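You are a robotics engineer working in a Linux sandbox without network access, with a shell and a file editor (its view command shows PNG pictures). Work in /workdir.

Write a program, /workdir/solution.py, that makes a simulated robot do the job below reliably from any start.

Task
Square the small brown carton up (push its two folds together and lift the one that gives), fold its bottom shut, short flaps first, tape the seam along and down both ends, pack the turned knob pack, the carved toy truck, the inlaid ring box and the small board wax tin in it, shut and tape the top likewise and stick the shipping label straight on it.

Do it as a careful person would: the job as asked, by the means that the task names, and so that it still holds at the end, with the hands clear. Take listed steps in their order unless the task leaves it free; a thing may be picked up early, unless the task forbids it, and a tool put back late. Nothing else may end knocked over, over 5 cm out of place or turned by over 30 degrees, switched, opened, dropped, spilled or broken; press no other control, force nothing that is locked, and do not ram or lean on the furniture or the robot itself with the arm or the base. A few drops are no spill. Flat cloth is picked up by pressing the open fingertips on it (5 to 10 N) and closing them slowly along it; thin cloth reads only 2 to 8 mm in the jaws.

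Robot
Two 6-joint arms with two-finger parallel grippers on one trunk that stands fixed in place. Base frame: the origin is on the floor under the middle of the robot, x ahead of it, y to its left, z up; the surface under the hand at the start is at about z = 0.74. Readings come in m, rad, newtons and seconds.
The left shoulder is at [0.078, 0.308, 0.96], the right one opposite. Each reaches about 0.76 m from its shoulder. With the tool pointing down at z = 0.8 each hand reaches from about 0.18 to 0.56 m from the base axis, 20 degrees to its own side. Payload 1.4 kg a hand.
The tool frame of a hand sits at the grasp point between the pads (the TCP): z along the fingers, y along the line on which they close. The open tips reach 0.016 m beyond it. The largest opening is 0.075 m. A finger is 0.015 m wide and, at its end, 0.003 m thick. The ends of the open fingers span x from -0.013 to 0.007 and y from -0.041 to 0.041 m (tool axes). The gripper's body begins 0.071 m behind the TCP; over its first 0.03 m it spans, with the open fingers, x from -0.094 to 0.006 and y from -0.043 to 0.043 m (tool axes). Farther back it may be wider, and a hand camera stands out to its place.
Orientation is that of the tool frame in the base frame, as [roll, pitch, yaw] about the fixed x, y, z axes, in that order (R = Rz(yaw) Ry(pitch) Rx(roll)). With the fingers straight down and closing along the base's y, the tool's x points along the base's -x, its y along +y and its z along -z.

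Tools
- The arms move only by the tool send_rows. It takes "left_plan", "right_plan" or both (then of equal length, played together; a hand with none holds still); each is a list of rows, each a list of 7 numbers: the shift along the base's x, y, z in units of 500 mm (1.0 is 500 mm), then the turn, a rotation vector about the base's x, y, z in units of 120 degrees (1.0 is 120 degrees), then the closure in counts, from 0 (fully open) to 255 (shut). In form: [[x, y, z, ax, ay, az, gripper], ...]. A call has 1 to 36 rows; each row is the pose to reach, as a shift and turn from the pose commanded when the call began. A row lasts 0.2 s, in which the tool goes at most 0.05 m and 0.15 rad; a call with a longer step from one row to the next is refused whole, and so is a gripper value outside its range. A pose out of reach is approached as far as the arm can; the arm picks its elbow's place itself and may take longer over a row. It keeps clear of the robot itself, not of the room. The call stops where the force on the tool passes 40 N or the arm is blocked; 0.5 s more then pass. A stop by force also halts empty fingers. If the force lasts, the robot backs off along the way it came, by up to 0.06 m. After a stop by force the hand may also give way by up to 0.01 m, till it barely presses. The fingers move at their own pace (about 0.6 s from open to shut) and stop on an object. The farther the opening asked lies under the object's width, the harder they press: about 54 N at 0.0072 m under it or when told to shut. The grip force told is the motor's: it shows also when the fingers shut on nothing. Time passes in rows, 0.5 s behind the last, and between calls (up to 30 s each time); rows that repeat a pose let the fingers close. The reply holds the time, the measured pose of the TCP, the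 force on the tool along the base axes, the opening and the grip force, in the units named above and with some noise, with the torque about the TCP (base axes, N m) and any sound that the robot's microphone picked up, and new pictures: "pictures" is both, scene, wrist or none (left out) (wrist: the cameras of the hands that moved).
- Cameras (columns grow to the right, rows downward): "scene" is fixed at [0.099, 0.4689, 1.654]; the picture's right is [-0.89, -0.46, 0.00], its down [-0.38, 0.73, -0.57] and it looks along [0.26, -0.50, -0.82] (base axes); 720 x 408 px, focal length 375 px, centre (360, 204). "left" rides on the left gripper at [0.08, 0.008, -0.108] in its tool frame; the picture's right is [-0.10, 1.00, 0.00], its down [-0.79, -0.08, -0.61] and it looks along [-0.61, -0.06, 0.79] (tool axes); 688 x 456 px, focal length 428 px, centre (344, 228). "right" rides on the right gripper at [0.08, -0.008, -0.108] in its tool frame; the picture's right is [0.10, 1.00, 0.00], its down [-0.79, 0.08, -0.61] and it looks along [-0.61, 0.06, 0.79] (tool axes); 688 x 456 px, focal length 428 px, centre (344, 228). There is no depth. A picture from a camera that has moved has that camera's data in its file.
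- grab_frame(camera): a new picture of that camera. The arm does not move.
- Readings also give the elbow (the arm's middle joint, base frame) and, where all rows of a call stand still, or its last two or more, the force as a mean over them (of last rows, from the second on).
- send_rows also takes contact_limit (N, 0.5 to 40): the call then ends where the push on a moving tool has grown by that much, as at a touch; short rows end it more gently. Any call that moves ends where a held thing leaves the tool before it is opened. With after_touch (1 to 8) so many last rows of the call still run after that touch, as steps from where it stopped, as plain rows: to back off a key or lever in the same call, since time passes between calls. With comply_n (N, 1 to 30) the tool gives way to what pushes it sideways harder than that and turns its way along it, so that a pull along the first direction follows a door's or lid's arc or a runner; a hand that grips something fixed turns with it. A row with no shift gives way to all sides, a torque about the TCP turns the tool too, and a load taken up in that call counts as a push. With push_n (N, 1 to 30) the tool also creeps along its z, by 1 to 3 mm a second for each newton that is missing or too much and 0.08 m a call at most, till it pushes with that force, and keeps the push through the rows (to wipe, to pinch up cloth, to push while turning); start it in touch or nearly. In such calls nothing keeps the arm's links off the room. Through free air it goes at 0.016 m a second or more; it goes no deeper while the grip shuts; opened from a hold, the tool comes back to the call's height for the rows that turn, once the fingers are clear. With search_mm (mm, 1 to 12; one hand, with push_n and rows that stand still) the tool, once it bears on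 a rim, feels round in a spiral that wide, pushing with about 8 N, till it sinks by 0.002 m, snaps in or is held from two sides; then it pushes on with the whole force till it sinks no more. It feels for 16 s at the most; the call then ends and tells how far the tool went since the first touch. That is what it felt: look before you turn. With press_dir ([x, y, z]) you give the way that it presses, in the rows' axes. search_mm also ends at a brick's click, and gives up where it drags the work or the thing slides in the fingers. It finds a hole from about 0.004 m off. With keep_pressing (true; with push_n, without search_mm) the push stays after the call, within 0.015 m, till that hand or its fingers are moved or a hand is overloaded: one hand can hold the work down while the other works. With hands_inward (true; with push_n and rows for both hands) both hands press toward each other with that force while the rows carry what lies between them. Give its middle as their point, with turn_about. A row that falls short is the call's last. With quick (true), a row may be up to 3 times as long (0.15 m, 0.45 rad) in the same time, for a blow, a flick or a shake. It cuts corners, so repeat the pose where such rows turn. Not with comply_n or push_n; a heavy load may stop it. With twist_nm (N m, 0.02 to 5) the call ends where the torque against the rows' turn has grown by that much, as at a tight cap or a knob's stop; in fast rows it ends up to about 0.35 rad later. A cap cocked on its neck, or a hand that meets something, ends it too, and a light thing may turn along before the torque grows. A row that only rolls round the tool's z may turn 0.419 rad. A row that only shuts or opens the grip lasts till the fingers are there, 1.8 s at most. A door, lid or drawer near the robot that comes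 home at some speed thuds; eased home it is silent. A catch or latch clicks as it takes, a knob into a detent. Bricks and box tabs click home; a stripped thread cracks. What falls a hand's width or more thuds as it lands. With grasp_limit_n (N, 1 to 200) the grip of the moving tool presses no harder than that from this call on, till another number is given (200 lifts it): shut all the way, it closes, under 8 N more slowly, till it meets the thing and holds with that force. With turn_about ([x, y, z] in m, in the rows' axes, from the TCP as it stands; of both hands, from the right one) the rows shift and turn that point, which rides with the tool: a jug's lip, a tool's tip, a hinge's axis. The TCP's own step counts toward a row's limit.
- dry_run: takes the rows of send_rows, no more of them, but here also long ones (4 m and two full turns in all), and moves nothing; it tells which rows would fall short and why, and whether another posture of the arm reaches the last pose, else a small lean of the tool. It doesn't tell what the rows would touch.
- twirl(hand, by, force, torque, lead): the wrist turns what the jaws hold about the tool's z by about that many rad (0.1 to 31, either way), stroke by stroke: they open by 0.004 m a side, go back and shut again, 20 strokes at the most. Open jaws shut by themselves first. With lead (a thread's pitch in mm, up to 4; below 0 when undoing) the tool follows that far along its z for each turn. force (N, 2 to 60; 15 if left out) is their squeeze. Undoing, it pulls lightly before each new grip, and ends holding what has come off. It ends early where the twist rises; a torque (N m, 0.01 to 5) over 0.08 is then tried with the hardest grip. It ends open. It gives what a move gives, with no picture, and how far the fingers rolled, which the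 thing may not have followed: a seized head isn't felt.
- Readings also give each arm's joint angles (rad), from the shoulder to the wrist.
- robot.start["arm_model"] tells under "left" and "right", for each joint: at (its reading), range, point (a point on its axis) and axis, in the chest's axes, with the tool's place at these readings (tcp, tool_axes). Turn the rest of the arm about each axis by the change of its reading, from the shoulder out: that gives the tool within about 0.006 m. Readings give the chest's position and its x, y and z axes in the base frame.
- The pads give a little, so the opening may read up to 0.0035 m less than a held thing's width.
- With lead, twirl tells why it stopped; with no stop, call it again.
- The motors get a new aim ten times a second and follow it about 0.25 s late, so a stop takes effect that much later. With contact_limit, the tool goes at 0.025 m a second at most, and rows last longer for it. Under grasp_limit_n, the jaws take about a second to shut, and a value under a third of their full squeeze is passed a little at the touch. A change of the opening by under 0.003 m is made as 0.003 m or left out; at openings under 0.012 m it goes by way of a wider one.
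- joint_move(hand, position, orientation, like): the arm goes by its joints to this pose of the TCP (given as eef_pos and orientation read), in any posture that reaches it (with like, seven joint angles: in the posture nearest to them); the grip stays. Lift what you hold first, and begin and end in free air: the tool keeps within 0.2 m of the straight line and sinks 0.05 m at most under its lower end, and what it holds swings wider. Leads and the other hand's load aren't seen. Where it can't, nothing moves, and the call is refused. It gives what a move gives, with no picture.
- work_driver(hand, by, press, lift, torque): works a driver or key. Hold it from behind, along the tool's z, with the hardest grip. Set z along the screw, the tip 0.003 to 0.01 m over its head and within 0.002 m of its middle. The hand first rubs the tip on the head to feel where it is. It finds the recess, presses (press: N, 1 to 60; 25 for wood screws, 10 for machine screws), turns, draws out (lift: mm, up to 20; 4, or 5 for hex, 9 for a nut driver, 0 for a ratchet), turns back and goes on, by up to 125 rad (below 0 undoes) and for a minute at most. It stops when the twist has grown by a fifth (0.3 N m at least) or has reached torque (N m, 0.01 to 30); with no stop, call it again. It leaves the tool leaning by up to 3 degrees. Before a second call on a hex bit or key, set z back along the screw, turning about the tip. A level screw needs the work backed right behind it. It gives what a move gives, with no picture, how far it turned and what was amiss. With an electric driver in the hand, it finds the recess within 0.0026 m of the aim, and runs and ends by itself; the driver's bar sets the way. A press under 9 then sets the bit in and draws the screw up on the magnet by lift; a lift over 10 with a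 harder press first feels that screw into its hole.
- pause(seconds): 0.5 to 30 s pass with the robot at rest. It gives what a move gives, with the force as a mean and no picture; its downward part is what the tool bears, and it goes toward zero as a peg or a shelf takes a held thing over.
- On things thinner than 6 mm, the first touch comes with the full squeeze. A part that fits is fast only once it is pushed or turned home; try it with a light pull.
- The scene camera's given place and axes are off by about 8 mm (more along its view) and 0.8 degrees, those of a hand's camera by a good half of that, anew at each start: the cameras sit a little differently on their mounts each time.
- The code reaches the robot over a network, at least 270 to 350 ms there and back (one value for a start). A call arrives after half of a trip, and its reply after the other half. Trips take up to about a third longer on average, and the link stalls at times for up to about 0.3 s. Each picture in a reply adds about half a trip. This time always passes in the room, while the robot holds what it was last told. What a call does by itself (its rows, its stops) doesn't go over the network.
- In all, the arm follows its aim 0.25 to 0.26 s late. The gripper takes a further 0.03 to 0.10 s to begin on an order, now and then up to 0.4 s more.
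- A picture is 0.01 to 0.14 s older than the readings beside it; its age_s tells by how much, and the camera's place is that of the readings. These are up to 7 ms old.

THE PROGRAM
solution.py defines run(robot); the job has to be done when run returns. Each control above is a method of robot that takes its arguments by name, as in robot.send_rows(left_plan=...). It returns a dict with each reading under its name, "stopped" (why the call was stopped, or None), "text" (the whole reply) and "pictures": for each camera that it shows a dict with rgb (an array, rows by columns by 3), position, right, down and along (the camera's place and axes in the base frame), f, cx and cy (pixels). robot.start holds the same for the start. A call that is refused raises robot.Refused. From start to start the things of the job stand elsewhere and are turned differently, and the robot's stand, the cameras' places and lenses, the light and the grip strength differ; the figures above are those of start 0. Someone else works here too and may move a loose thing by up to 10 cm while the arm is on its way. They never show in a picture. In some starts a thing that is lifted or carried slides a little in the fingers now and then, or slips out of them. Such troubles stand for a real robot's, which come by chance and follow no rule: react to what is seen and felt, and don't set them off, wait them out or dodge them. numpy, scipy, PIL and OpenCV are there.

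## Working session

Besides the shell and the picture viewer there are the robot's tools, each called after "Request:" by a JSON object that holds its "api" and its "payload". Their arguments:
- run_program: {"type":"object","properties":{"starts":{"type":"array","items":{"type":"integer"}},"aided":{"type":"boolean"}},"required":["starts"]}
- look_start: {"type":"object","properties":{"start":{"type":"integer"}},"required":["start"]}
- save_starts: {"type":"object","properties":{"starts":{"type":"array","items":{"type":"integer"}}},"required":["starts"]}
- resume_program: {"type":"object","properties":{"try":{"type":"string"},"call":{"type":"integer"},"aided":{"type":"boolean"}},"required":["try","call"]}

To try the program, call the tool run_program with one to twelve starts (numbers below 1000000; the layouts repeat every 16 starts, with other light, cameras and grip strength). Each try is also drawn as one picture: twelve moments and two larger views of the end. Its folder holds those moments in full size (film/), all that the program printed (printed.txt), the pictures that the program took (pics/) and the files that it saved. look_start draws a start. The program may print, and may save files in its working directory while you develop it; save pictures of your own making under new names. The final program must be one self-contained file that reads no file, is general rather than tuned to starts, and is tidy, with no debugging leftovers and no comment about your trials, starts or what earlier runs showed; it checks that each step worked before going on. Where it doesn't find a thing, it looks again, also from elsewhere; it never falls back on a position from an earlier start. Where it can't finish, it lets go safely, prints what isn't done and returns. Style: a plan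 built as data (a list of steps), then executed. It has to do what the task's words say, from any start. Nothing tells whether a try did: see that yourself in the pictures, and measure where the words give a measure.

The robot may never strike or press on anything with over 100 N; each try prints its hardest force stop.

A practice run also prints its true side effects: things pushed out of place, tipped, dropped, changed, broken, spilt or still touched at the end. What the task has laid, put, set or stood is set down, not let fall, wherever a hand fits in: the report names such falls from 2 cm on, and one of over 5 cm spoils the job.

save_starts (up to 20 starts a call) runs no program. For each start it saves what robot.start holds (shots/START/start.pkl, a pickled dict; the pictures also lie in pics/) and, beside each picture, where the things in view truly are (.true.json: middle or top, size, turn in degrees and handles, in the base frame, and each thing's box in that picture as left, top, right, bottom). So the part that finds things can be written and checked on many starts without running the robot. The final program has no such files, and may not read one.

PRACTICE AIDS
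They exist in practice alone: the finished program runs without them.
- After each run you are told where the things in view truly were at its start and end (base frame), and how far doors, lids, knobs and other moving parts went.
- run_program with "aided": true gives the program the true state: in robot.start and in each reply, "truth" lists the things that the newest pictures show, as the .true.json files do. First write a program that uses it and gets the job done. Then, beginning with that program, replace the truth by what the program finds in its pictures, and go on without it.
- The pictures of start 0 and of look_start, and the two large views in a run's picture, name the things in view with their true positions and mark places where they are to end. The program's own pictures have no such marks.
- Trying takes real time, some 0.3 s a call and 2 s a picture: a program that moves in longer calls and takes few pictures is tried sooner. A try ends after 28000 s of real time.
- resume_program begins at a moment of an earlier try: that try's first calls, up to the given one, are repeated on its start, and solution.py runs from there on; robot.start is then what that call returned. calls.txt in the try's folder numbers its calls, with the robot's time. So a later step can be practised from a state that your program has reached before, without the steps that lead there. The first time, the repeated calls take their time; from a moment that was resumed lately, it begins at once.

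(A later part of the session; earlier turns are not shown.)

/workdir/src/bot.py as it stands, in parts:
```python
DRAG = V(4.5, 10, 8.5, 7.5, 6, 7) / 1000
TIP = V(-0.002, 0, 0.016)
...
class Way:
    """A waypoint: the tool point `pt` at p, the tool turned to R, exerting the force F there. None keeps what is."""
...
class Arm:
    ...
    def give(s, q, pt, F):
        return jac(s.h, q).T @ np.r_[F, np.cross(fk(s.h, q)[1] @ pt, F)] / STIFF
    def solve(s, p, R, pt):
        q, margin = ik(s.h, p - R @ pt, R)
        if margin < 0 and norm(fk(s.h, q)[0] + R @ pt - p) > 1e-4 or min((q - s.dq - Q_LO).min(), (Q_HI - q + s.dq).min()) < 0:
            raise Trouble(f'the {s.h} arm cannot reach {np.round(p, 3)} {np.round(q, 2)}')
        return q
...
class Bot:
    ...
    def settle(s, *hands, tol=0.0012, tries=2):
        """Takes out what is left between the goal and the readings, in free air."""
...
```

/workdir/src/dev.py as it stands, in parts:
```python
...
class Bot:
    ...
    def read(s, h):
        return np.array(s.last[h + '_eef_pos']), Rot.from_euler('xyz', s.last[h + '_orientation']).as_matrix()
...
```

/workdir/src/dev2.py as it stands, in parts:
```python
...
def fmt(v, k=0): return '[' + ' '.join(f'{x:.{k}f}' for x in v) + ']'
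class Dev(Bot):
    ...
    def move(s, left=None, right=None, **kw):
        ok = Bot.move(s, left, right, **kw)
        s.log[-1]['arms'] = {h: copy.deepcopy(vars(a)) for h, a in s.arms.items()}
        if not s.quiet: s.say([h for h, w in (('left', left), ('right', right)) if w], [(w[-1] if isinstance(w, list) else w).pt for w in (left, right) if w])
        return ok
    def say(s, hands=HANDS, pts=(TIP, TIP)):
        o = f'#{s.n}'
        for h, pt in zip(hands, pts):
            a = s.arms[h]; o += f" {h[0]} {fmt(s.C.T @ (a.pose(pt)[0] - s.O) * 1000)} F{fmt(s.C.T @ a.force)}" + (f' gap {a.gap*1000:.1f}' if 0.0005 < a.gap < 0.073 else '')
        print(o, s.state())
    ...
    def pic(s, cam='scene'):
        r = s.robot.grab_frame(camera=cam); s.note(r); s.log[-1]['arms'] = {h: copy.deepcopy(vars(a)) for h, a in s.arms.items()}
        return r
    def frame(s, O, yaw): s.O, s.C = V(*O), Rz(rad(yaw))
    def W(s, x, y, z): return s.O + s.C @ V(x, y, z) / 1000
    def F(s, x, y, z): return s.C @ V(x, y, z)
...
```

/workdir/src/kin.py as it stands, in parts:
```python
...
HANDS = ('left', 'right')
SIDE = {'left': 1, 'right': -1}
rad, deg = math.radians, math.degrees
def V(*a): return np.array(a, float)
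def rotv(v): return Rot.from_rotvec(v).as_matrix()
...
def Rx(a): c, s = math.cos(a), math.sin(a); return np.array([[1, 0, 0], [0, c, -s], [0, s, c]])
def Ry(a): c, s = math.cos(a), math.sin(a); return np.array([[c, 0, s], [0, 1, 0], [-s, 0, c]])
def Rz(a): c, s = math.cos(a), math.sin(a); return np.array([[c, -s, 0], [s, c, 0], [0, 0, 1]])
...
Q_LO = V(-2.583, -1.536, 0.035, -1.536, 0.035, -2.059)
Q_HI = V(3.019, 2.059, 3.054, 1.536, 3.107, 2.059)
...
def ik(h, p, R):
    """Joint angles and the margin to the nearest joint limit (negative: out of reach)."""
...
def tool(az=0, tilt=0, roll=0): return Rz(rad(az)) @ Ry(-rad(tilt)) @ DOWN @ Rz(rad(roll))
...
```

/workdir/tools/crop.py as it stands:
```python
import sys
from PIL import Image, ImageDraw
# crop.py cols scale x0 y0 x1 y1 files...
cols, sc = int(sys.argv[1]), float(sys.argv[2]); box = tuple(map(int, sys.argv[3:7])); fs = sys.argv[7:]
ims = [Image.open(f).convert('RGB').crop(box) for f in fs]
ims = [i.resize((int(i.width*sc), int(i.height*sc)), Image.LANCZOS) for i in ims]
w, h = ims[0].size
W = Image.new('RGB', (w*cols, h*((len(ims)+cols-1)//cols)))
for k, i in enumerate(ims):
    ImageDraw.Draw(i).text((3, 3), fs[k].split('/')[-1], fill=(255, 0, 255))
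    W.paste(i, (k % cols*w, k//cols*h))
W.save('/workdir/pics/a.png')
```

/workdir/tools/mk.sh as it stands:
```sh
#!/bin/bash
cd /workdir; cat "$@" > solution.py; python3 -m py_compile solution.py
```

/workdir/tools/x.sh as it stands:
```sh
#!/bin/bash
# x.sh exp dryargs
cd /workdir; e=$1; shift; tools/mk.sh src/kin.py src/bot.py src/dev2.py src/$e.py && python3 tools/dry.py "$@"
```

View /workdir/pics/a.png

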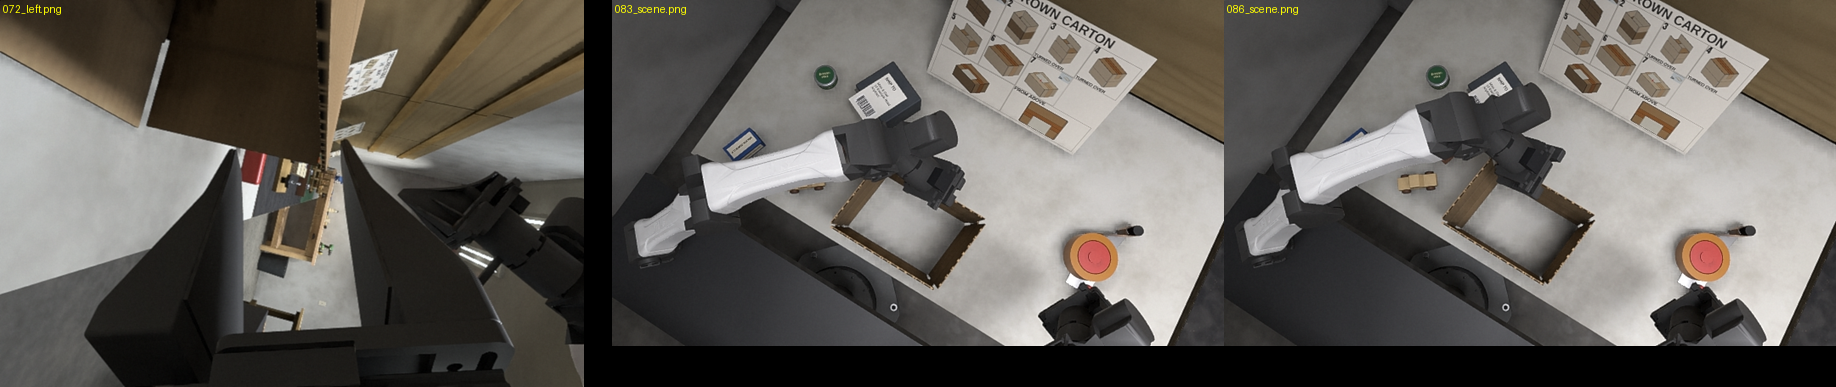

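```bash
cd /workdir; cat > src/e11.py <<'E'
def make(robot): return Dev(robot, 9, ('025_start9', 61))
def main(b):
    b.frame((0.356, -0.108, 0.74), -90); W, F = b.W, b.F
    def lean_out(h, a): return b.C @ Rz(rad(0 if h == 'left' else 180)) @ tool(0, a)
    def short(phi, r=58, out=7, f=0):
        a = rad(phi); x = 110 - r * math.sin(a) + out * math.cos(a); z = 173 + r * math.cos(a) + out * math.sin(a)
        return {h: Way(W(-SIDE[h] * x, 0, z), lean_out(h, 45 - max(0, phi - 60) / 3), 255, F=F(SIDE[h] * f * math.cos(a), 0, -f * math.sin(a))) for h in HANDS}
    def seq(*L): return {h: [w[h] for w in L] for h in HANDS}
    b.move(left=Way(W(-100, 40, 300), grip=255))
    b.move(**{h: Way(W(-SIDE[h] * 150, 0, 280), lean_out(h, 45), 255, joints=True) for h in HANDS})
    b.move(**short(0, 55, 25), hold=1); b.settle(*HANDS)
    for a0, a1 in ((0, 45), (45, 90), (90, 120), (120, 135)):
        b.move(**seq(*[short(a, out=5, f=min(a, 45) / 45 * 2) for a in range(a0, a1 + 1, 15)]), step=0.012, hold=1)
    b.pic()
    b.move(**seq(*[short(a, out=8) for a in range(120, 59, -15)]), step=0.015, hold=1)
    b.move(**{h: Way(W(-SIDE[h] * 120, 0, 290)) for h in HANDS})
    b.pic()
E
tools/x.sh e11 025_start9 61
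```

```text
#62 l [-98 39 296] F[-0 0 -1] gap 39.6 bb=-1 bt=-1 lb=1 lt=1 lW=83 rb=-0 rW=83 c[279 -99 866] -90 t90
TROUBLE the right arm cannot reach [ 0.356 -0.258  1.02 ] [-0.19  0.17  1.52  1.64  0.8  -1.84]
```

```bash
cd /workdir; cat >> src/kin.py <<'E'
def ease(h, p, R, pt, spare=0.14):
    """R, pitched by the least that keeps the wrist off its stop while the tool point pt is at p."""
    for _ in range(12):
        q, margin = ik(h, p - R @ pt, R); over = q[3] - np.clip(q[3], Q_LO[3] + spare, Q_HI[3] - spare)
        if abs(over) < 0.005: break
        R = rotv(Rz(-SIDE[h] * q[0])[:, 1] * -over * 0.7) @ R
    return R
E
python3 - <<'E'
s=open('/workdir/src/e11.py').read()
s=s.replace("def main(b):","def Free(h, p, R, *a, pt=TIP, **k): return Way(p, ease(h, p, R, pt), *a, pt=pt, **k)\ndef main(b):")
s=s.replace("h: Way(W(-SIDE[h] * x, 0, z)","h: Free(h, W(-SIDE[h] * x, 5, z)").replace("h: Way(W(-SIDE[h] * 150","h: Free(h, W(-SIDE[h] * 150").replace("h: Way(W(-SIDE[h] * 120, 0, 290))","h: Free(h, W(-SIDE[h] * 120, 0, 290), lean_out(h, 45))")
open('/workdir/src/e11.py','w').write(s)
E
tools/x.sh e11 025_start9 61
```

```text
dry ok
```

Request:
{"api": "resume_program", "payload": {"try": "025_start9", "call": 61, "aided": true}}

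```text
start 9: the program ran to its end; ended at 160 s after 13 calls; force stops 0; side effects: none; picture: runs/026_start9/film.png
truly, at the start (base frame, m): small brown carton middle [0.464, -0.133, 0.742], turned -95.0 degrees; turned knob pack middle [0.32, 0.332, 0.758], turned -18.0 degrees; small brown carton inside top [0.419, -0.129, 0.818], turned -95.0 degrees; carved toy truck middle [0.323, 0.158, 0.759], turned -51.0 degrees; inlaid ring box middle [0.426, 0.146, 0.759], turned -104.0 degrees; small board wax tin middle [0.573, 0.263, 0.755], turned -50.0 degrees; shipping label middle [0.575, 0.106, 0.815], turned -115.0 degrees; small brown carton left bottom flap middle [0.382, -0.091, 0.748], turned to 0.0 degrees (shut 90.0, open 0.0); small brown carton front bottom flap middle [0.375, -0.125, 0.742], turned to 0.0 degrees (shut 90.0, open 0.0); small brown carton left wall middle [0.467, -0.098, 0.748], turned to 2.0 degrees (shut 90.0, open 0.0); small brown carton back bottom flap middle [0.362, -0.274, 0.751], turned to 0.0 degrees (shut 90.0, open 0.0); small brown carton left top flap middle [0.552, -0.106, 0.748], turned to 0.0 degrees (shut 90.0, open 0.0); small brown carton back wall middle [0.45, -0.283, 0.751], turned to 178.0 degrees (shut 90.0, open 0.0); small brown carton front top flap middle [0.552, -0.141, 0.742], turned to 0.0 degrees (shut 90.0, open 0.0); label feeder middle [0.599, 0.095, 0.777], turned -115.0 degrees; small brown carton back top flap middle [0.538, -0.291, 0.751], turned to 0.0 degrees (shut 90.0, open 0.0)
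truly, at the end (base frame, m): small brown carton middle [0.3, -0.074, 0.866], turned -36.0 degrees; turned knob pack middle [0.32, 0.332, 0.758], turned -18.0 degrees; small brown carton inside top [0.345, -0.012, 0.911], turned -36.0 degrees; carved toy truck middle [0.323, 0.158, 0.759], turned -51.0 degrees; inlaid ring box middle [0.426, 0.146, 0.759], turned -104.0 degrees; small board wax tin middle [0.573, 0.263, 0.755], turned -50.0 degrees; shipping label middle [0.575, 0.106, 0.815], turned -115.0 degrees; small brown carton left bottom flap middle [0.287, -0.002, 0.951], turned to 1.3 degrees (shut 90.0, open 0.0); small brown carton front bottom flap middle [0.3, -0.074, 0.955], turned to -0.0 degrees (shut 90.0, open 0.0); small brown carton back bottom flap middle [0.451, -0.063, 0.955], turned to 0.2 degrees (shut 90.0, open 0.0); small brown carton right bottom flap middle [0.464, -0.135, 0.951], turned to 1.1 degrees (shut 90.0, open 0.0); small brown carton left wall middle [0.287, -0.001, 0.866], turned to 39.7 degrees (shut 90.0, open 0.0); small brown carton back wall middle [0.452, -0.062, 0.866], turned to 140.3 degrees (shut 90.0, open 0.0); small brown carton right wall middle [0.464, -0.136, 0.866], turned to 39.7 degrees (shut 90.0, open 0.0); small brown carton left top flap middle [0.287, -0.002, 0.782], turned to 1.0 degrees (shut 90.0, open 0.0); small brown carton front top flap middle [0.299, -0.074, 0.778], turned to -0.4 degrees (shut 90.0, open 0.0)
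truly, parts that move: small brown carton left bottom flap turns from 90 (shut) to 0 (open) degrees: 0 at the start, 0 to 3.9 on the way, 1.3 at the end; small brown carton front bottom flap turns from 90 (shut) to 0 (open) degrees: 0 at the start, -3.1 to 0.1 on the way, -0 at the end; small brown carton left wall turns from 90 (shut) to 0 (open) degrees: 2 at the start, 2 to 87 on the way, 39.7 at the end; small brown carton back bottom flap turns from 90 (shut) to 0 (open) degrees: 0 at the start, -13.4 to 0.2 on the way, 0.2 at the end; small brown carton left top flap turns from 90 (shut) to 0 (open) degrees: 0 at the start, 0 to 1.3 on the way, 1 at the end; small brown carton back wall turns from 90 (shut) to 0 (open) degrees: 178 at the start, 93 to 178 on the way, 140.3 at the end; small brown carton front top flap turns from 90 (shut) to 0 (open) degrees: 0 at the start, -7.4 to 0.4 on the way, -0.4 at the end; small brown carton back top flap turns from 90 (shut) to 0 (open) degrees: 0 at the start, -13.4 to 0 on the way, -0.8 at the end
#62 l [-97 40 306] F[2 4 2] bb=-1 lb=1 lt=1 lW=83 rb=-0 rW=83 c[279 -99 866] -90 t90
#63 l [-147 -1 285] F[1 2 2] r [152 -1 279] F[-1 -2 -1] bb=-1 lb=1 lt=1 lW=83 rb=-0 rW=83 c[279 -99 866] -90 t90
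#64 l [-132 5 238] F[0 -0 2] r [135 7 227] F[-0 -3 -1] bb=-1 lb=1 lt=1 lW=83 rb=-0 rW=83 c[279 -99 866] -90 t90
#65 l [-134 2 227] F[-1 -0 1] r [135 4 227] F[-0 3 1] bb=-1 lb=1 lt=1 lW=83 rb=-0 rW=83 c[279 -99 866] -90 t90
#66 l [-136 4 226] F[-0 -3 -1] bb=-1 lb=1 lt=1 lW=83 rb=-0 rW=83 c[279 -99 866] -90 t90
#67 l [-71 3 220] F[-2 -1 0] r [72 4 218] F[3 1 2] bb=-2 fb=-2 lb=4 lt=1 lW=37 rb=4 rW=37 c[291 -97 866] -50 t90
#68 l [-58 -3 187] F[-4 -2 4] r [58 13 179] F[4 1 5] bb=-2 bt=-1 fb=-2 lb=3 lW=16 rb=3 rW=16 c[298 -75 866] -44 t90
#69 l [-63 -6 183] F[-8 -5 11] r [57 29 171] F[5 1 12] bb=-4 bt=-6 fb=-3 lb=3 lW=6 rb=4 rW=6 c[308 -61 866] -44 t90
#70 l [-68 -5 182] F[-9 -5 15] r [55 39 170] F[4 -0 16] bb=-4 bt=-13 fb=-3 lb=3 lW=2 rb=4 rW=2 c[312 -56 866] -44 t92
#72 l [-62 5 214] F[2 1 1] r [64 5 207] F[-1 -1 -1] bt=-1 lb=1 rb=1 rW=32 c[287 -91 866] -36 t82
#73 l [-119 -2 294] F[1 -1 -3] r [121 -0 289] F[1 2 1] bt=-1 lb=1 rb=1 rW=40 c[300 -74 866] -36 t90
```

```bash
cd /workdir; python3 tools/crop.py 4 1.3 130 20 490 340 $(ls runs/026_start9/film/*.png | tail -8)
```

```text
(no output)
```

View /workdir/pics/a.png

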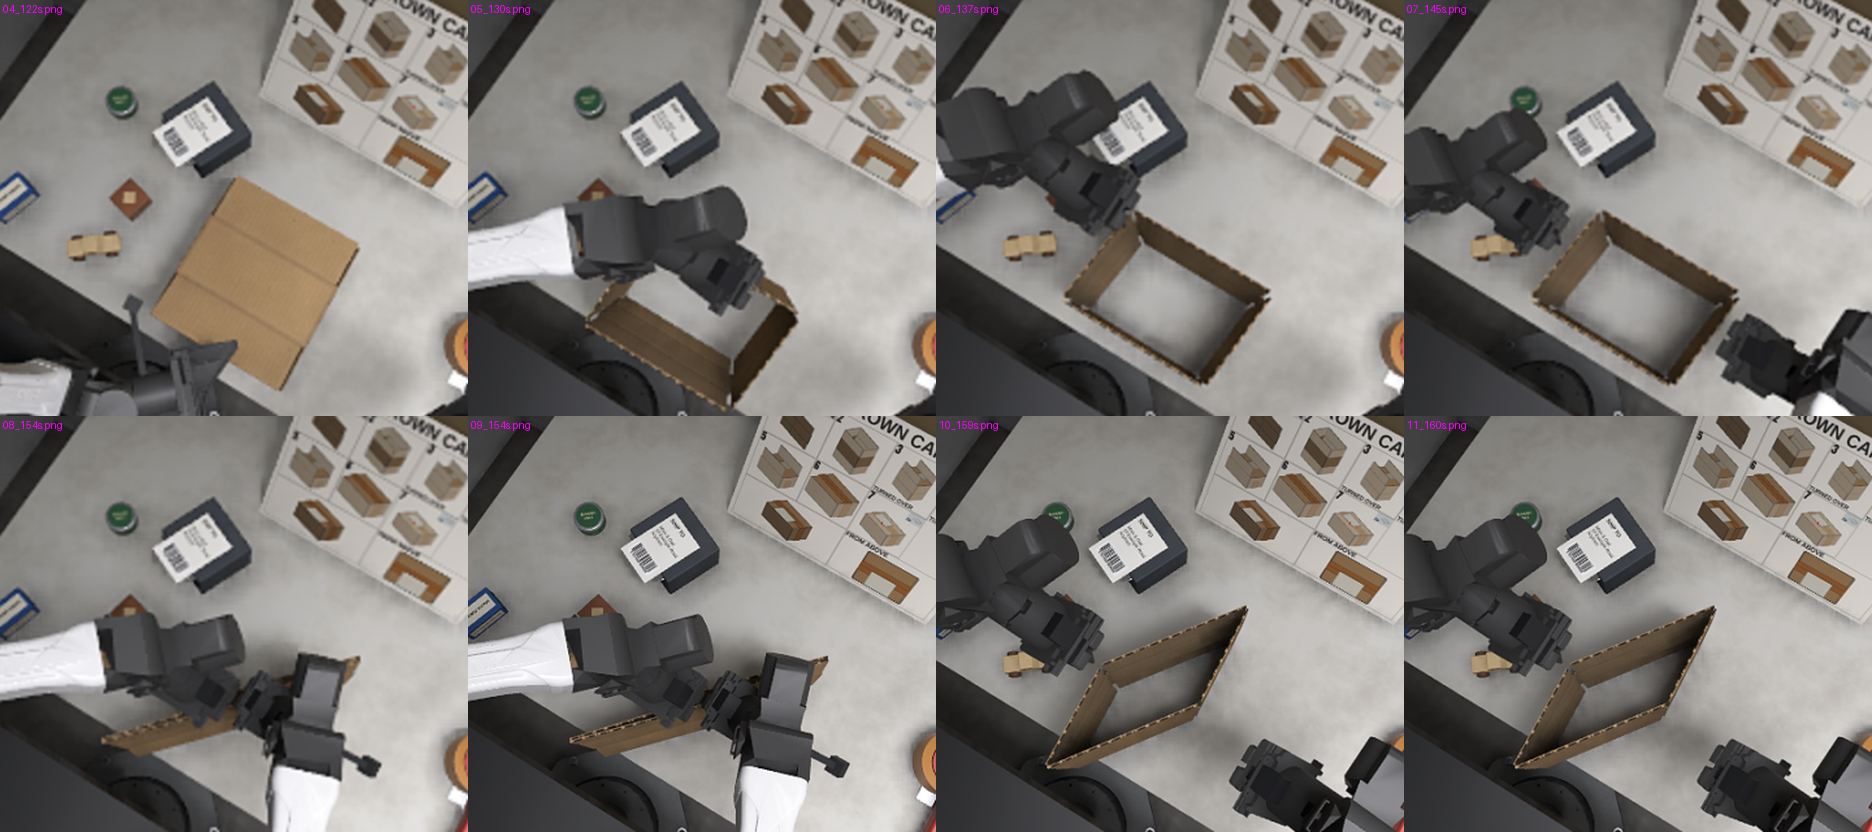

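```bash
cd /workdir; cat > src/e11.py <<'E'
def make(robot): return Dev(robot, 9, ('025_start9', 61))
def Free(h, p, R, *a, pt=TIP, **k): return Way(p, ease(h, p, R, pt), *a, pt=pt, **k)
O3 = V(0, 0, 0)
def main(b):
    b.frame((0.356, -0.108, 0.74), -90); W, F = b.W, b.F
    def lean_out(h, a, fwd=20): return b.C @ Rx(rad(fwd)) @ Rz(rad(0 if h == 'left' else 180)) @ tool(0, a)
    def short(h, phi, y, r=58, out=5, f=0):
        a = rad(phi); x = 110 - r * math.sin(a) + out * math.cos(a) - SIDE[h] * y * 0.1 * (phi < 50); z = 173 + r * math.cos(a) + out * math.sin(a)
        return Free(h, W(-SIDE[h] * x, y, z), lean_out(h, 45 - max(0, phi - 60) / 3), 255, F=F(SIDE[h] * f * math.cos(a), 0, -f * math.sin(a)))
    b.move(left=Way(W(-40, 76, 238), pt=O3), right=Free('right', W(160, 40, 280), lean_out('right', 45), 255, joints=True), hold=1)
    b.settle('left')
    b.move(left=Way(grip=255, pt=O3, F=(0, 0, -2)), right=short('right', 0, 55, 55, 25), hold=3); b.settle('right')
    for a0, a1 in ((0, 15), (15, 30), (30, 45), (45, 90), (90, 120), (120, 135)):
        b.move(right=[short('right', a, 55 - a / 135 * 25, f=min(a, 45) / 45 * 2) for a in range(a0, a1 + 1, 15)], step=0.012, hold=1)
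    b.pic()
    b.move(right=[short('right', a, 25, out=8) for a in range(120, 59, -15)], step=0.015, hold=1)
    b.move(right=Free('right', W(140, 0, 260), lean_out('right', 45)))
    b.pic()
E
tools/x.sh e11 025_start9 61
```

```text
dry ok
```

Request:
{"api": "resume_program", "payload": {"try": "025_start9", "call": 61, "aided": true}}

```text
start 9: the program ran to its end; ended at 164 s after 16 calls; force stops 0; side effects: gp carton back bottom is still touched; picture: runs/027_start9/film.png
truly, at the start (base frame, m): small brown carton middle [0.464, -0.133, 0.742], turned -95.0 degrees; turned knob pack middle [0.32, 0.332, 0.758], turned -18.0 degrees; small brown carton inside top [0.419, -0.129, 0.818], turned -95.0 degrees; carved toy truck middle [0.323, 0.158, 0.759], turned -51.0 degrees; inlaid ring box middle [0.426, 0.146, 0.759], turned -104.0 degrees; small board wax tin middle [0.573, 0.263, 0.755], turned -50.0 degrees; shipping label middle [0.575, 0.106, 0.815], turned -115.0 degrees; small brown carton left bottom flap middle [0.382, -0.091, 0.748], turned to 0.0 degrees (shut 90.0, open 0.0); small brown carton front bottom flap middle [0.375, -0.125, 0.742], turned to 0.0 degrees (shut 90.0, open 0.0); small brown carton left wall middle [0.467, -0.098, 0.748], turned to 2.0 degrees (shut 90.0, open 0.0); small brown carton back bottom flap middle [0.362, -0.274, 0.751], turned to 0.0 degrees (shut 90.0, open 0.0); small brown carton left top flap middle [0.552, -0.106, 0.748], turned to 0.0 degrees (shut 90.0, open 0.0); small brown carton back wall middle [0.45, -0.283, 0.751], turned to 178.0 degrees (shut 90.0, open 0.0); small brown carton front top flap middle [0.552, -0.141, 0.742], turned to 0.0 degrees (shut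 90.0, open 0.0); label feeder middle [0.599, 0.095, 0.777], turned -115.0 degrees; small brown carton back top flap middle [0.538, -0.291, 0.751], turned to 0.0 degrees (shut 90.0, open 0.0)
truly, at the end (base frame, m): small brown carton middle [0.302, -0.045, 0.866], turned -90.0 degrees; small brown carton inside top [0.378, -0.045, 0.911], turned -90.0 degrees; carved toy truck middle [0.325, 0.164, 0.759], turned -42.0 degrees; inlaid ring box middle [0.426, 0.146, 0.759], turned -104.0 degrees; small board wax tin middle [0.573, 0.263, 0.755], turned -50.0 degrees; shipping label middle [0.575, 0.106, 0.815], turned -115.0 degrees; small brown carton back bottom flap middle [0.44, -0.11, 0.955], turned to -0.1 degrees (shut 90.0, open 0.0); small brown carton right bottom flap middle [0.37, -0.188, 0.951], turned to 1.5 degrees (shut 90.0, open 0.0); small brown carton back wall middle [0.44, -0.11, 0.866], turned to 115.9 degrees (shut 90.0, open 0.0); small brown carton left bottom flap middle [0.372, 0.034, 0.951], turned to 0.9 degrees (shut 90.0, open 0.0); small brown carton front bottom flap middle [0.302, -0.045, 0.955], turned to 0.1 degrees (shut 90.0, open 0.0); small brown carton right wall middle [0.37, -0.189, 0.866], turned to 64.1 degrees (shut 90.0, open 0.0); small brown carton left wall middle [0.372, 0.034, 0.866], turned to 64.1 degrees (shut 90.0, open 0.0); small brown carton back top flap middle [0.44, -0.11, 0.778], turned to 0.3 degrees (shut 90.0, open 0.0); small brown carton left top flap middle [0.372, 0.033, 0.782], turned to 1.3 degrees (shut 90.0, open 0.0); label feeder middle [0.599, 0.095, 0.777], turned -115.0 degrees
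truly, parts that move: small brown carton left bottom flap turns from 90 (shut) to 0 (open) degrees: 0 at the start, 0 to 0.9 on the way, 0.9 at the end; small brown carton front bottom flap turns from 90 (shut) to 0 (open) degrees: 0 at the start, 0 to 0.1 on the way, 0.1 at the end; small brown carton left wall turns from 90 (shut) to 0 (open) degrees: 2 at the start, 2 to 83.5 on the way, 64.1 at the end; small brown carton back bottom flap turns from 90 (shut) to 0 (open) degrees: 0 at the start, -1.1 to 0 on the way, -0.1 at the end; small brown carton left top flap turns from 90 (shut) to 0 (open) degrees: 0 at the start, 0 to 1.3 on the way, 1.3 at the end; small brown carton back wall turns from 90 (shut) to 0 (open) degrees: 178 at the start, 96.5 to 178 on the way, 115.9 at the end; small brown carton front top flap turns from 90 (shut) to 0 (open) degrees: 0 at the start, -2.7 to 1.4 on the way, -1 at the end; small brown carton back top flap turns from 90 (shut) to 0 (open) degrees: 0 at the start, -1.2 to 1.5 on the way, 0.3 at the end
#62 l [-37 74 241] F[3 4 1] gap 39.6 r [161 40 278] F[-1 -3 -0] bb=-1 bt=-1 ft=1 lb=1 lt=1 lW=83 rb=-0 rW=83 c[279 -99 866] -90 t90
#63 l [-28 77 227] F[3 2 0] gap 39.6 bb=-1 bt=-1 ft=1 lb=1 lt=1 lW=83 rb=-0 rW=83 c[279 -99 866] -90 t90
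#64 l [-26 74 227] F[-2 -3 -1] gap 39.6 bb=-1 bt=-1 ft=1 lb=1 lt=1 lW=83 rb=-0 rW=83 c[279 -99 866] -90 t90
#65 l [-39 74 237] F[-2 -3 1] gap 2.6 r [143 56 229] F[1 -0 1] bt=-1 lb=1 lt=1 lW=84 rb=-0 rW=84 c[281 -97 866] -91 t90
#66 r [139 54 225] F[2 2 0] bt=-1 lb=1 lt=1 lW=84 rb=-0 rW=84 c[281 -97 866] -91 t90
#67 r [140 53 227] F[-0 0 -1] bt=-1 lb=1 lt=1 lW=84 rb=-0 rW=84 c[281 -97 866] -91 t90
#68 r [110 52 228] F[3 1 1] bt=-1 lb=1 lt=1 lW=77 rb=8 rW=77 c[284 -80 866] -91 t90
#69 r [99 43 219] F[5 -0 1] bb=-0 bt=1 lb=1 lt=1 lW=70 rb=9 rW=70 c[294 -59 866] -91 t90
#70 r [92 34 203] F[6 1 2] bb=-1 bt=1 lb=1 lt=1 lW=66 rb=9 rW=66 c[298 -49 866] -90 t90
#71 r [58 29 170] F[2 -1 3] bb=-1 bt=1 lb=1 lt=1 lW=42 rb=3 rW=42 c[339 5 867] -90 t90
#72 r [62 31 148] F[2 -1 5] bb=-1 bt=2 ft=-2 lb=1 lt=1 lW=32 rb=2 rW=32 c[360 20 866] -90 t90
#73 r [68 31 139] F[2 -1 6] bb=-1 bt=2 ft=-3 lb=1 lt=1 lW=30 rb=2 rW=30 c[363 22 866] -90 t90
#75 r [66 22 206] F[-1 -3 -1] ft=-1 lb=1 lt=1 lW=47 rb=2 rW=47 c[327 -8 867] -90 t90
#76 r [140 -0 260] F[-1 -1 -0] ft=-1 lb=1 lt=1 lW=64 rb=2 rW=64 c[302 -45 866] -90 t90
```

```bash
cd /workdir; cat > src/e11.py <<'E'
def make(robot): return Dev(robot, 9, ('025_start9', 61))
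def Free(h, p, R, *a, pt=TIP, **k): return Way(p, ease(h, p, R, pt), *a, pt=pt, **k)
O3 = V(0, 0, 0)
def main(b):
    b.frame((0.356, -0.108, 0.74), -90); W, F = b.W, b.F
    def lean_out(h, a, fwd=20): return b.C @ Rx(rad(fwd)) @ Rz(rad(0 if h == 'left' else 180)) @ tool(0, a)
    def short(h, phi, y, r=58, out=5, f=0):
        a = rad(phi); x = 110 - r * math.sin(a) + out * math.cos(a); z = 173 + r * math.cos(a) + out * math.sin(a)
        return Free(h, W(-SIDE[h] * x, y, z), lean_out(h, 45 - max(0, phi - 60) / 3, 15), 255, F=F(SIDE[h] * f * math.cos(a), 0, -f * math.sin(a)))
    R = lean_out('left', 40, 0)
    b.move(left=[Way(W(-100, 40, 300), pt=O3), Free('left', W(-100, -77, 295), R, 120, pt=O3, joints=True), Way(W(-50, -77, 238), R, pt=O3)], right=Free('right', W(160, -40, 280), lean_out('right', 45), 255, joints=True), hold=1)
    b.move(left=Way(grip=255, pt=O3, F=(0, 0, -2)), right=short('right', 0, -53, 55, 20), hold=3); b.settle('right')
    for a0, a1 in ((0, 15), (15, 30), (30, 45), (45, 90), (90, 120), (120, 135)):
        b.move(right=[short('right', a, np.interp(a, (30, 80), (-53, 5)), f=min(a, 45) / 45 * 2) for a in range(a0, a1 + 1, 15)], step=0.012, hold=1)
    b.pic()
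    b.move(right=[short('right', a, 5, out=8) for a in range(120, 59, -15)], step=0.015, hold=1)
    b.move(right=Free('right', W(140, 0, 260), lean_out('right', 45)))
    b.pic()
E
tools/x.sh e11 025_start9 61
```

```text
dry ok
```

Request:
{"api": "resume_program", "payload": {"try": "025_start9", "call": 61, "aided": true}}

```text
start 9: the program ran to its end; ended at 161 s after 13 calls; force stops 0; side effects: gp carton front bottom is still touched; picture: runs/028_start9/film.png
truly, at the start (base frame, m): small brown carton middle [0.464, -0.133, 0.742], turned -95.0 degrees; turned knob pack middle [0.32, 0.332, 0.758], turned -18.0 degrees; small brown carton inside top [0.419, -0.129, 0.818], turned -95.0 degrees; carved toy truck middle [0.323, 0.158, 0.759], turned -51.0 degrees; inlaid ring box middle [0.426, 0.146, 0.759], turned -104.0 degrees; small board wax tin middle [0.573, 0.263, 0.755], turned -50.0 degrees; shipping label middle [0.575, 0.106, 0.815], turned -115.0 degrees; small brown carton left bottom flap middle [0.382, -0.091, 0.748], turned to 0.0 degrees (shut 90.0, open 0.0); small brown carton front bottom flap middle [0.375, -0.125, 0.742], turned to 0.0 degrees (shut 90.0, open 0.0); small brown carton left wall middle [0.467, -0.098, 0.748], turned to 2.0 degrees (shut 90.0, open 0.0); small brown carton back bottom flap middle [0.362, -0.274, 0.751], turned to 0.0 degrees (shut 90.0, open 0.0); small brown carton left top flap middle [0.552, -0.106, 0.748], turned to 0.0 degrees (shut 90.0, open 0.0); small brown carton back wall middle [0.45, -0.283, 0.751], turned to 178.0 degrees (shut 90.0, open 0.0); small brown carton front top flap middle [0.552, -0.141, 0.742], turned to 0.0 degrees (shut 90.0, open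 0.0); label feeder middle [0.599, 0.095, 0.777], turned -115.0 degrees; small brown carton back top flap middle [0.538, -0.291, 0.751], turned to 0.0 degrees (shut 90.0, open 0.0)
truly, at the end (base frame, m): small brown carton middle [0.289, -0.09, 0.867], turned -89.0 degrees; turned knob pack middle [0.32, 0.332, 0.758], turned -18.0 degrees; small brown carton inside top [0.365, -0.089, 0.911], turned -89.0 degrees; carved toy truck middle [0.323, 0.158, 0.759], turned -51.0 degrees; inlaid ring box middle [0.426, 0.146, 0.759], turned -104.0 degrees; small board wax tin middle [0.573, 0.263, 0.755], turned -50.0 degrees; shipping label middle [0.575, 0.106, 0.815], turned -115.0 degrees; small brown carton front bottom flap middle [0.288, -0.091, 0.955], turned to -1.3 degrees (shut 90.0, open 0.0); small brown carton right bottom flap middle [0.368, -0.19, 0.95], turned to 17.5 degrees (shut 90.0, open 0.0); small brown carton left bottom flap middle [0.363, 0.022, 0.952], turned to 0.9 degrees (shut 90.0, open 0.0); small brown carton right wall middle [0.368, -0.201, 0.866], turned to 89.2 degrees (shut 90.0, open 0.0); small brown carton left wall middle [0.363, 0.022, 0.867], turned to 89.2 degrees (shut 90.0, open 0.0); small brown carton back bottom flap middle [0.443, -0.089, 0.956], turned to -0.9 degrees (shut 90.0, open 0.0); small brown carton back wall middle [0.442, -0.089, 0.867], turned to 90.8 degrees (shut 90.0, open 0.0); small brown carton left top flap middle [0.363, 0.022, 0.782], turned to 0.8 degrees (shut 90.0, open 0.0); small brown carton back top flap middle [0.442, -0.088, 0.778], turned to 0.8 degrees (shut 90.0, open 0.0)
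truly, parts that move: small brown carton left bottom flap turns from 90 (shut) to 0 (open) degrees: 0 at the start, 0 to 0.9 on the way, 0.9 at the end; small brown carton front bottom flap turns from 90 (shut) to 0 (open) degrees: 0 at the start, -3.6 to 0.1 on the way, -1.3 at the end; small brown carton left wall turns from 90 (shut) to 0 (open) degrees: 2 at the start, 2 to 103 on the way, 89.2 at the end; small brown carton back bottom flap turns from 90 (shut) to 0 (open) degrees: 0 at the start, -0.9 to 0 on the way, -0.9 at the end; small brown carton left top flap turns from 90 (shut) to 0 (open) degrees: 0 at the start, 0 to 1.3 on the way, 0.8 at the end; small brown carton back wall turns from 90 (shut) to 0 (open) degrees: 178 at the start, 77 to 178 on the way, 90.8 at the end; small brown carton front top flap turns from 90 (shut) to 0 (open) degrees: 0 at the start, -6 to 1.4 on the way, -0.1 at the end; small brown carton back top flap turns from 90 (shut) to 0 (open) degrees: 0 at the start, -1.2 to 11 on the way, 0.8 at the end
#62 l [-47 -79 245] F[-1 -0 0] gap 39.6 r [161 -41 278] F[0 1 -0] bb=-1 bt=-1 ft=1 lb=1 lt=1 lW=83 rb=-0 rW=83 c[279 -99 866] -90 t90
#63 l [-48 -79 242] F[-0 -0 3] gap 2.6 r [130 -52 229] F[2 2 1] bb=-1 ft=1 lb=1 lt=1 lW=83 rb=-0 rW=83 c[283 -98 866] -90 t90
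#64 r [130 -53 227] F[1 1 1] bb=-1 ft=1 lb=1 lt=1 lW=83 rb=-0 rW=83 c[283 -98 866] -90 t90
#65 r [103 -54 231] F[4 2 0] bb=-1 ft=1 lb=1 lt=1 lW=83 rb=6 rW=83 c[283 -98 866] -90 t90
#66 r [94 -53 223] F[6 1 2] bb=-1 ft=1 lb=1 lt=1 lW=87 rb=14 rW=87 c[283 -98 866] -90 t90
#67 r [86 -28 212] F[6 -1 1] bb=-1 ft=1 lb=1 lt=1 lW=100 rb=16 rW=100 c[283 -98 866] -90 t90
#68 r [79 20 185] F[11 -1 9] bb=-1 bt=4 fb=-2 ft=-3 lb=1 lW=101 rb=21 rW=101 c[289 -95 866] -89 t90
#69 r [79 36 176] F[10 -2 16] bb=-1 bt=9 fb=-3 ft=-5 lb=1 lW=99 rb=32 rW=99 c[295 -93 866] -88 t90
#70 r [81 42 172] F[8 -1 17] bb=-1 bt=11 fb=-4 ft=-6 lb=1 lW=98 rb=37 rW=98 c[296 -92 866] -88 t90
#72 r [68 8 207] F[1 -0 -2] bb=-1 fb=-2 lb=1 lt=1 lW=103 rb=18 rW=103 c[288 -89 867] -88 t90
#73 r [140 -1 257] F[-2 -2 -2] bb=-1 fb=-1 lb=1 lt=1 lW=89 rb=18 rW=89 c[289 -90 867] -89 t90
```

```bash
cd /workdir; python3 - <<'E'
s=open('src/bot.py').read()
s=s.replace("""    def solve(s, p, R, pt):""","""    def exerts(s, pt=TIP):
        \"\"\"The force that the hand exerts at pt, from how far the joints trail their aim.\"\"\"
        q = s.q_read + s.dq; trail = ik(s.h, *s.cmd)[0] - s.q_read - s.slip * DRAG
        if s.load: trail -= s.give(q, s.load[0], V(0, 0, s.load[1]))
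        A = np.array([s.give(q, pt, F) for F in np.eye(3)]).T
        return np.linalg.lstsq(A / DRAG[:, None], trail / DRAG, rcond=None)[0]
    def solve(s, p, R, pt):""")
open('src/bot.py','w').write(s)
s=open('src/dev2.py').read()
s=s.replace("F{fmt(s.C.T @ a.force)}","F{fmt(s.C.T @ a.exerts(pt))}")
open('src/dev2.py','w').write(s)
E
cat > src/e11.py <<'E'
def make(robot): return Dev(robot, 9, ('028_start9', 62))
def Free(h, p, R, *a, pt=TIP, **k): return Way(p, ease(h, p, R, pt), *a, pt=pt, **k)
O3 = V(0, 0, 0)
def main(b):
    b.frame((0.358, -0.108, 0.74), -90); W, F = b.W, b.F
    def lean_out(h, a, fwd=0): return b.C @ Rx(rad(fwd)) @ Rz(rad(0 if h == 'left' else 180)) @ tool(0, a)
    def short(h, phi, y, r=55, out=4, f=0):
        a = rad(phi); x = 110 - r * math.sin(a) + (out + 3.5) * math.cos(a); z = 173 + r * math.cos(a) + out * math.sin(a)
        R = b.C @ Ry(-SIDE[h] * rad(np.interp(phi, (0, 110), (25, 10)))) @ tool(90)
        return Free(h, W(-SIDE[h] * x, y, z), R, 255, F=F(SIDE[h] * f * math.cos(a), 0, -f * math.sin(a)))
    b.move(left=Way(grip=255, pt=O3, F=(0, 0, -3)), right=Free('right', W(160, -55, 280), short('right', 0, -57).R, joints=True), hold=1)
    b.move(right=short('right', 0, -57, 55, 15), hold=1); b.settle('right')
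    for a0, a1 in ((0, 15), (15, 30), (30, 45), (45, 60), (60, 90), (90, 120)):
        b.move(right=[short('right', a, np.interp(a, (60, 105), (-57, -35)), f=min(a, 25) / 25 * 6) for a in range(a0, a1 + 1, 15)], step=0.012, hold=1)
    b.pic()
    b.move(right=[short('right', a, -35, out=8) for a in range(105, 59, -15)], step=0.015, hold=1)
    b.move(right=Way(W(110, -30, 260)))
    b.pic()
E
tools/x.sh e11 028_start9 62
```

```text
dry ok
```

Request:
{"api": "resume_program", "payload": {"try": "028_start9", "call": 62, "aided": true}}

```text
start 9: the program ran to its end; ended at 163 s after 13 calls; force stops 0; side effects: gp carton front bottom is still touched; picture: runs/029_start9/film.png
truly, at the start (base frame, m): small brown carton middle [0.464, -0.133, 0.742], turned -95.0 degrees; turned knob pack middle [0.32, 0.332, 0.758], turned -18.0 degrees; small brown carton inside top [0.419, -0.129, 0.818], turned -95.0 degrees; carved toy truck middle [0.323, 0.158, 0.759], turned -51.0 degrees; inlaid ring box middle [0.426, 0.146, 0.759], turned -104.0 degrees; small board wax tin middle [0.573, 0.263, 0.755], turned -50.0 degrees; shipping label middle [0.575, 0.106, 0.815], turned -115.0 degrees; small brown carton left bottom flap middle [0.382, -0.091, 0.748], turned to 0.0 degrees (shut 90.0, open 0.0); small brown carton front bottom flap middle [0.375, -0.125, 0.742], turned to 0.0 degrees (shut 90.0, open 0.0); small brown carton left wall middle [0.467, -0.098, 0.748], turned to 2.0 degrees (shut 90.0, open 0.0); small brown carton back bottom flap middle [0.362, -0.274, 0.751], turned to 0.0 degrees (shut 90.0, open 0.0); small brown carton left top flap middle [0.552, -0.106, 0.748], turned to 0.0 degrees (shut 90.0, open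 0.0); small brown carton back wall middle [0.45, -0.283, 0.751], turned to 178.0 degrees (shut 90.0, open 0.0); small brown carton front top flap middle [0.552, -0.141, 0.742], turned to 0.0 degrees (shut 90.0, open 0.0); label feeder middle [0.599, 0.095, 0.777], turned -115.0 degrees; small brown carton back top flap middle [0.538, -0.291, 0.751], turned to 0.0 degrees (shut 90.0, open 0.0)
truly, at the end (base frame, m): small brown carton middle [0.285, -0.099, 0.866], turned -90.0 degrees; turned knob pack middle [0.32, 0.332, 0.758], turned -18.0 degrees; small brown carton inside top [0.362, -0.099, 0.911], turned -90.0 degrees; carved toy truck middle [0.323, 0.158, 0.759], turned -51.0 degrees; inlaid ring box middle [0.426, 0.146, 0.759], turned -104.0 degrees; small board wax tin middle [0.573, 0.263, 0.755], turned -50.0 degrees; shipping label middle [0.575, 0.106, 0.815], turned -115.0 degrees; small brown carton front bottom flap middle [0.285, -0.099, 0.955], turned to -0.9 degrees (shut 90.0, open 0.0); small brown carton right bottom flap middle [0.363, -0.178, 0.925], turned to 71.7 degrees (shut 90.0, open 0.0); small brown carton left bottom flap middle [0.362, 0.009, 0.951], turned to 0.9 degrees (shut 90.0, open 0.0); small brown carton right wall middle [0.362, -0.214, 0.866], turned to 87.4 degrees (shut 90.0, open 0.0); small brown carton left wall middle [0.362, 0.01, 0.866], turned to 87.4 degrees (shut 90.0, open 0.0); small brown carton back bottom flap middle [0.439, -0.106, 0.955], turned to -0.9 degrees (shut 90.0, open 0.0); small brown carton back wall middle [0.439, -0.106, 0.866], turned to 92.6 degrees (shut 90.0, open 0.0); small brown carton left top flap middle [0.362, 0.009, 0.782], turned to 1.3 degrees (shut 90.0, open 0.0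); small brown carton right top flap middle [0.362, -0.214, 0.782], turned to 0.0 degrees (shut 90.0, open 0.0)
truly, parts that move: small brown carton left bottom flap turns from 90 (shut) to 0 (open) degrees: 0 at the start, 0 to 0.9 on the way, 0.9 at the end; small brown carton front bottom flap turns from 90 (shut) to 0 (open) degrees: 0 at the start, -1 to 0.1 on the way, -0.9 at the end; small brown carton left wall turns from 90 (shut) to 0 (open) degrees: 2 at the start, 2 to 92 on the way, 87.4 at the end; small brown carton back bottom flap turns from 90 (shut) to 0 (open) degrees: 0 at the start, -0.9 to 0 on the way, -0.9 at the end; small brown carton left top flap turns from 90 (shut) to 0 (open) degrees: 0 at the start, 0 to 1.3 on the way, 1.3 at the end; small brown carton back wall turns from 90 (shut) to 0 (open) degrees: 178 at the start, 88 to 178 on the way, 92.6 at the end; small brown carton front top flap turns from 90 (shut) to 0 (open) degrees: 0 at the start, -1.1 to 1.4 on the way, -1.1 at the end; small brown carton back top flap turns from 90 (shut) to 0 (open) degrees: 0 at the start, -1.2 to 0.4 on the way, 0.4 at the end
#63 l [-47 -81 243] F[1 -0 -3] gap 2.6 r [161 -55 279] F[-0 0 -1] bb=-1 ft=1 lb=1 lt=1 lW=83 rb=-0 rW=83 c[283 -98 866] -90 t90
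#64 r [129 -57 227] F[0 -0 0] bb=-1 ft=1 lb=1 lt=1 lW=83 rb=-0 rW=83 c[283 -98 866] -90 t90
#65 r [128 -58 229] F[-0 0 -0] bb=-1 ft=1 lb=1 lt=1 lW=83 rb=-0 rW=83 c[283 -98 866] -90 t90
#66 r [98 -56 228] F[-2 -0 -1] bb=-1 ft=1 lb=1 lt=1 lW=89 rb=8 rW=89 c[283 -98 866] -90 t90
#67 r [86 -58 222] F[-4 -0 -1] bb=-1 ft=1 lb=1 lt=1 lW=92 rb=21 rW=92 c[283 -98 866] -90 t90
#68 r [72 -58 214] F[-3 0 -4] bb=-1 ft=1 lb=1 lt=1 lW=92 rb=39 rW=92 c[283 -98 866] -90 t90
#69 r [62 -58 202] F[-2 0 -4] bb=-1 ft=1 lb=1 lt=1 lW=92 rb=57 rW=92 c[283 -98 866] -90 t90
#70 r [56 -53 173] F[1 1 -5] bb=-1 fb=-1 ft=1 lb=1 lW=87 rb=93 rW=87 c[284 -98 866] -90 t90
#71 r [68 -44 139] F[2 1 -1] bb=-1 fb=-1 ft=-1 lb=1 lW=87 rb=134 rW=87 c[285 -99 866] -90 t90
#73 r [69 -36 205] F[0 0 2] bb=-1 fb=-1 lb=1 lt=1 lW=87 rb=72 rW=87 c[285 -99 866] -90 t90
#74 r [109 -32 259] F[1 0 2] bb=-1 fb=-1 lb=1 lt=1 lW=87 rb=72 rW=87 c[285 -99 866] -90 t90
```

```bash
cd /workdir; python3 - <<'E'
s=open('src/e11.py').read()
s=s.replace("('028_start9', 62)","('029_start9', 71)")
s=s[:s.index("    b.move(left=Way(grip=255")]+"""    up = [short('right', a, -35, out=8) for a in range(105, 59, -15)]
    down = [short('right', a, -35, f=3) for a in range(75, 121, 15)]
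    for n in (25, 50, 0, 0, 140):
        b.quiet = True
        if n: b.move(right=Way(F=F(-3 * math.cos(2.1), 0, -3 * math.sin(2.1))), hold=n)
        b.quiet = False
        b.move(right=up, step=0.015, hold=1)
        b.move(right=down, step=0.015, hold=1)
    b.move(right=up, step=0.015, hold=1)
    b.move(right=Way(W(110, -30, 260)), hold=100)
"""
open('src/e11.py','w').write(s)
E
tools/x.sh e11 029_start9 71
```

```text
dry ok
```

Request:
{"api": "resume_program", "payload": {"try": "029_start9", "call": 71, "aided": true}}

```text
start 9: the program ran to its end; ended at 254 s after 21 calls; force stops 0; side effects: gp carton front bottom is still touched; picture: runs/030_start9/film.png
truly, at the start (base frame, m): small brown carton middle [0.464, -0.133, 0.742], turned -95.0 degrees; turned knob pack middle [0.32, 0.332, 0.758], turned -18.0 degrees; small brown carton inside top [0.419, -0.129, 0.818], turned -95.0 degrees; carved toy truck middle [0.323, 0.158, 0.759], turned -51.0 degrees; inlaid ring box middle [0.426, 0.146, 0.759], turned -104.0 degrees; small board wax tin middle [0.573, 0.263, 0.755], turned -50.0 degrees; shipping label middle [0.575, 0.106, 0.815], turned -115.0 degrees; small brown carton left bottom flap middle [0.382, -0.091, 0.748], turned to 0.0 degrees (shut 90.0, open 0.0); small brown carton front bottom flap middle [0.375, -0.125, 0.742], turned to 0.0 degrees (shut 90.0, open 0.0); small brown carton left wall middle [0.467, -0.098, 0.748], turned to 2.0 degrees (shut 90.0, open 0.0); small brown carton back bottom flap middle [0.362, -0.274, 0.751], turned to 0.0 degrees (shut 90.0, open 0.0); small brown carton left top flap middle [0.552, -0.106, 0.748], turned to 0.0 degrees (shut 90.0, open 0.0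); small brown carton back wall middle [0.45, -0.283, 0.751], turned to 178.0 degrees (shut 90.0, open 0.0); small brown carton front top flap middle [0.552, -0.141, 0.742], turned to 0.0 degrees (shut 90.0, open 0.0); label feeder middle [0.599, 0.095, 0.777], turned -115.0 degrees; small brown carton back top flap middle [0.538, -0.291, 0.751], turned to 0.0 degrees (shut 90.0, open 0.0)
truly, at the end (base frame, m): small brown carton middle [0.285, -0.099, 0.866], turned -90.0 degrees; turned knob pack middle [0.32, 0.332, 0.758], turned -18.0 degrees; small brown carton inside top [0.362, -0.099, 0.911], turned -90.0 degrees; carved toy truck middle [0.323, 0.158, 0.759], turned -51.0 degrees; inlaid ring box middle [0.426, 0.146, 0.759], turned -104.0 degrees; small board wax tin middle [0.573, 0.263, 0.755], turned -50.0 degrees; shipping label middle [0.575, 0.106, 0.815], turned -115.0 degrees; small brown carton front bottom flap middle [0.284, -0.099, 0.955], turned to -0.8 degrees (shut 90.0, open 0.0); small brown carton right bottom flap middle [0.363, -0.177, 0.921], turned to 78.1 degrees (shut 90.0, open 0.0); small brown carton left bottom flap middle [0.362, 0.009, 0.951], turned to 0.8 degrees (shut 90.0, open 0.0); small brown carton right wall middle [0.362, -0.214, 0.866], turned to 87.5 degrees (shut 90.0, open 0.0); small brown carton left wall middle [0.362, 0.009, 0.866], turned to 87.5 degrees (shut 90.0, open 0.0); small brown carton back bottom flap middle [0.439, -0.106, 0.955], turned to -0.8 degrees (shut 90.0, open 0.0); small brown carton back wall middle [0.438, -0.106, 0.866], turned to 92.5 degrees (shut 90.0, open 0.0); small brown carton left top flap middle [0.362, 0.009, 0.782], turned to 1.2 degrees (shut 90.0, open 0.0); small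 brown carton right top flap middle [0.361, -0.214, 0.782], turned to 0.0 degrees (shut 90.0, open 0.0)
truly, parts that move: small brown carton left bottom flap turns from 90 (shut) to 0 (open) degrees: 0 at the start, 0 to 0.9 on the way, 0.8 at the end; small brown carton front bottom flap turns from 90 (shut) to 0 (open) degrees: 0 at the start, -1 to 0.1 on the way, -0.8 at the end; small brown carton left wall turns from 90 (shut) to 0 (open) degrees: 2 at the start, 2 to 92 on the way, 87.5 at the end; small brown carton back bottom flap turns from 90 (shut) to 0 (open) degrees: 0 at the start, -0.9 to 0 on the way, -0.8 at the end; small brown carton left top flap turns from 90 (shut) to 0 (open) degrees: 0 at the start, 0 to 1.3 on the way, 1.2 at the end; small brown carton back wall turns from 90 (shut) to 0 (open) degrees: 178 at the start, 88 to 178 on the way, 92.5 at the end; small brown carton front top flap turns from 90 (shut) to 0 (open) degrees: 0 at the start, -1.1 to 1.4 on the way, -0.6 at the end; small brown carton back top flap turns from 90 (shut) to 0 (open) degrees: 0 at the start, -1.2 to 0.4 on the way, 0.3 at the end
#73 r [68 -37 206] F[0 0 1] bb=-1 fb=-1 ft=-1 lb=1 lt=1 lW=87 rb=78 rW=87 c[285 -99 866] -90 t90
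#74 r [66 -35 147] F[0 -0 -2] bb=-1 fb=-1 ft=-1 lb=1 lW=87 rb=126 rW=87 c[285 -99 866] -90 t90
#77 r [68 -36 205] F[0 -0 2] bb=-1 fb=-1 ft=-1 lb=1 lt=1 lW=87 rb=78 rW=87 c[285 -99 866] -90 t90
#78 r [66 -35 147] F[0 -0 -3] bb=-1 fb=-1 ft=-1 lb=1 lW=87 rb=126 rW=87 c[285 -99 866] -90 t90
#79 r [69 -36 206] F[-0 0 -0] bb=-1 fb=-1 ft=-1 lb=1 lt=1 lW=87 rb=78 rW=87 c[285 -99 866] -90 t90
#80 r [66 -35 147] F[0 -0 -2] bb=-1 fb=-1 ft=-1 lb=1 lW=87 rb=126 rW=87 c[285 -99 866] -90 t90
#81 r [70 -36 206] F[-0 0 -0] bb=-1 fb=-1 ft=-1 lb=1 lt=1 lW=87 rb=78 rW=87 c[285 -99 866] -90 t90
#82 r [66 -35 147] F[-0 -0 -3] bb=-1 fb=-1 ft=-1 lb=1 lW=87 rb=127 rW=87 c[285 -99 866] -90 t90
#87 r [69 -35 207] F[-0 0 -0] bb=-1 fb=-1 ft=-1 lb=1 lt=1 lW=88 rb=78 rW=88 c[285 -99 866] -90 t90
#88 r [66 -35 146] F[0 -0 -2] bb=-1 fb=-1 ft=-1 lb=1 lW=88 rb=128 rW=88 c[285 -99 866] -90 t90
#89 r [68 -37 206] F[1 0 2] bb=-1 fb=-1 ft=-1 lb=1 lt=1 lW=88 rb=78 rW=88 c[285 -99 866] -90 t90
#92 r [110 -30 261] F[-0 -0 -0] bb=-1 fb=-1 ft=-1 lb=1 lt=1 lW=88 rb=78 rW=88 c[285 -99 866] -90 t90
```

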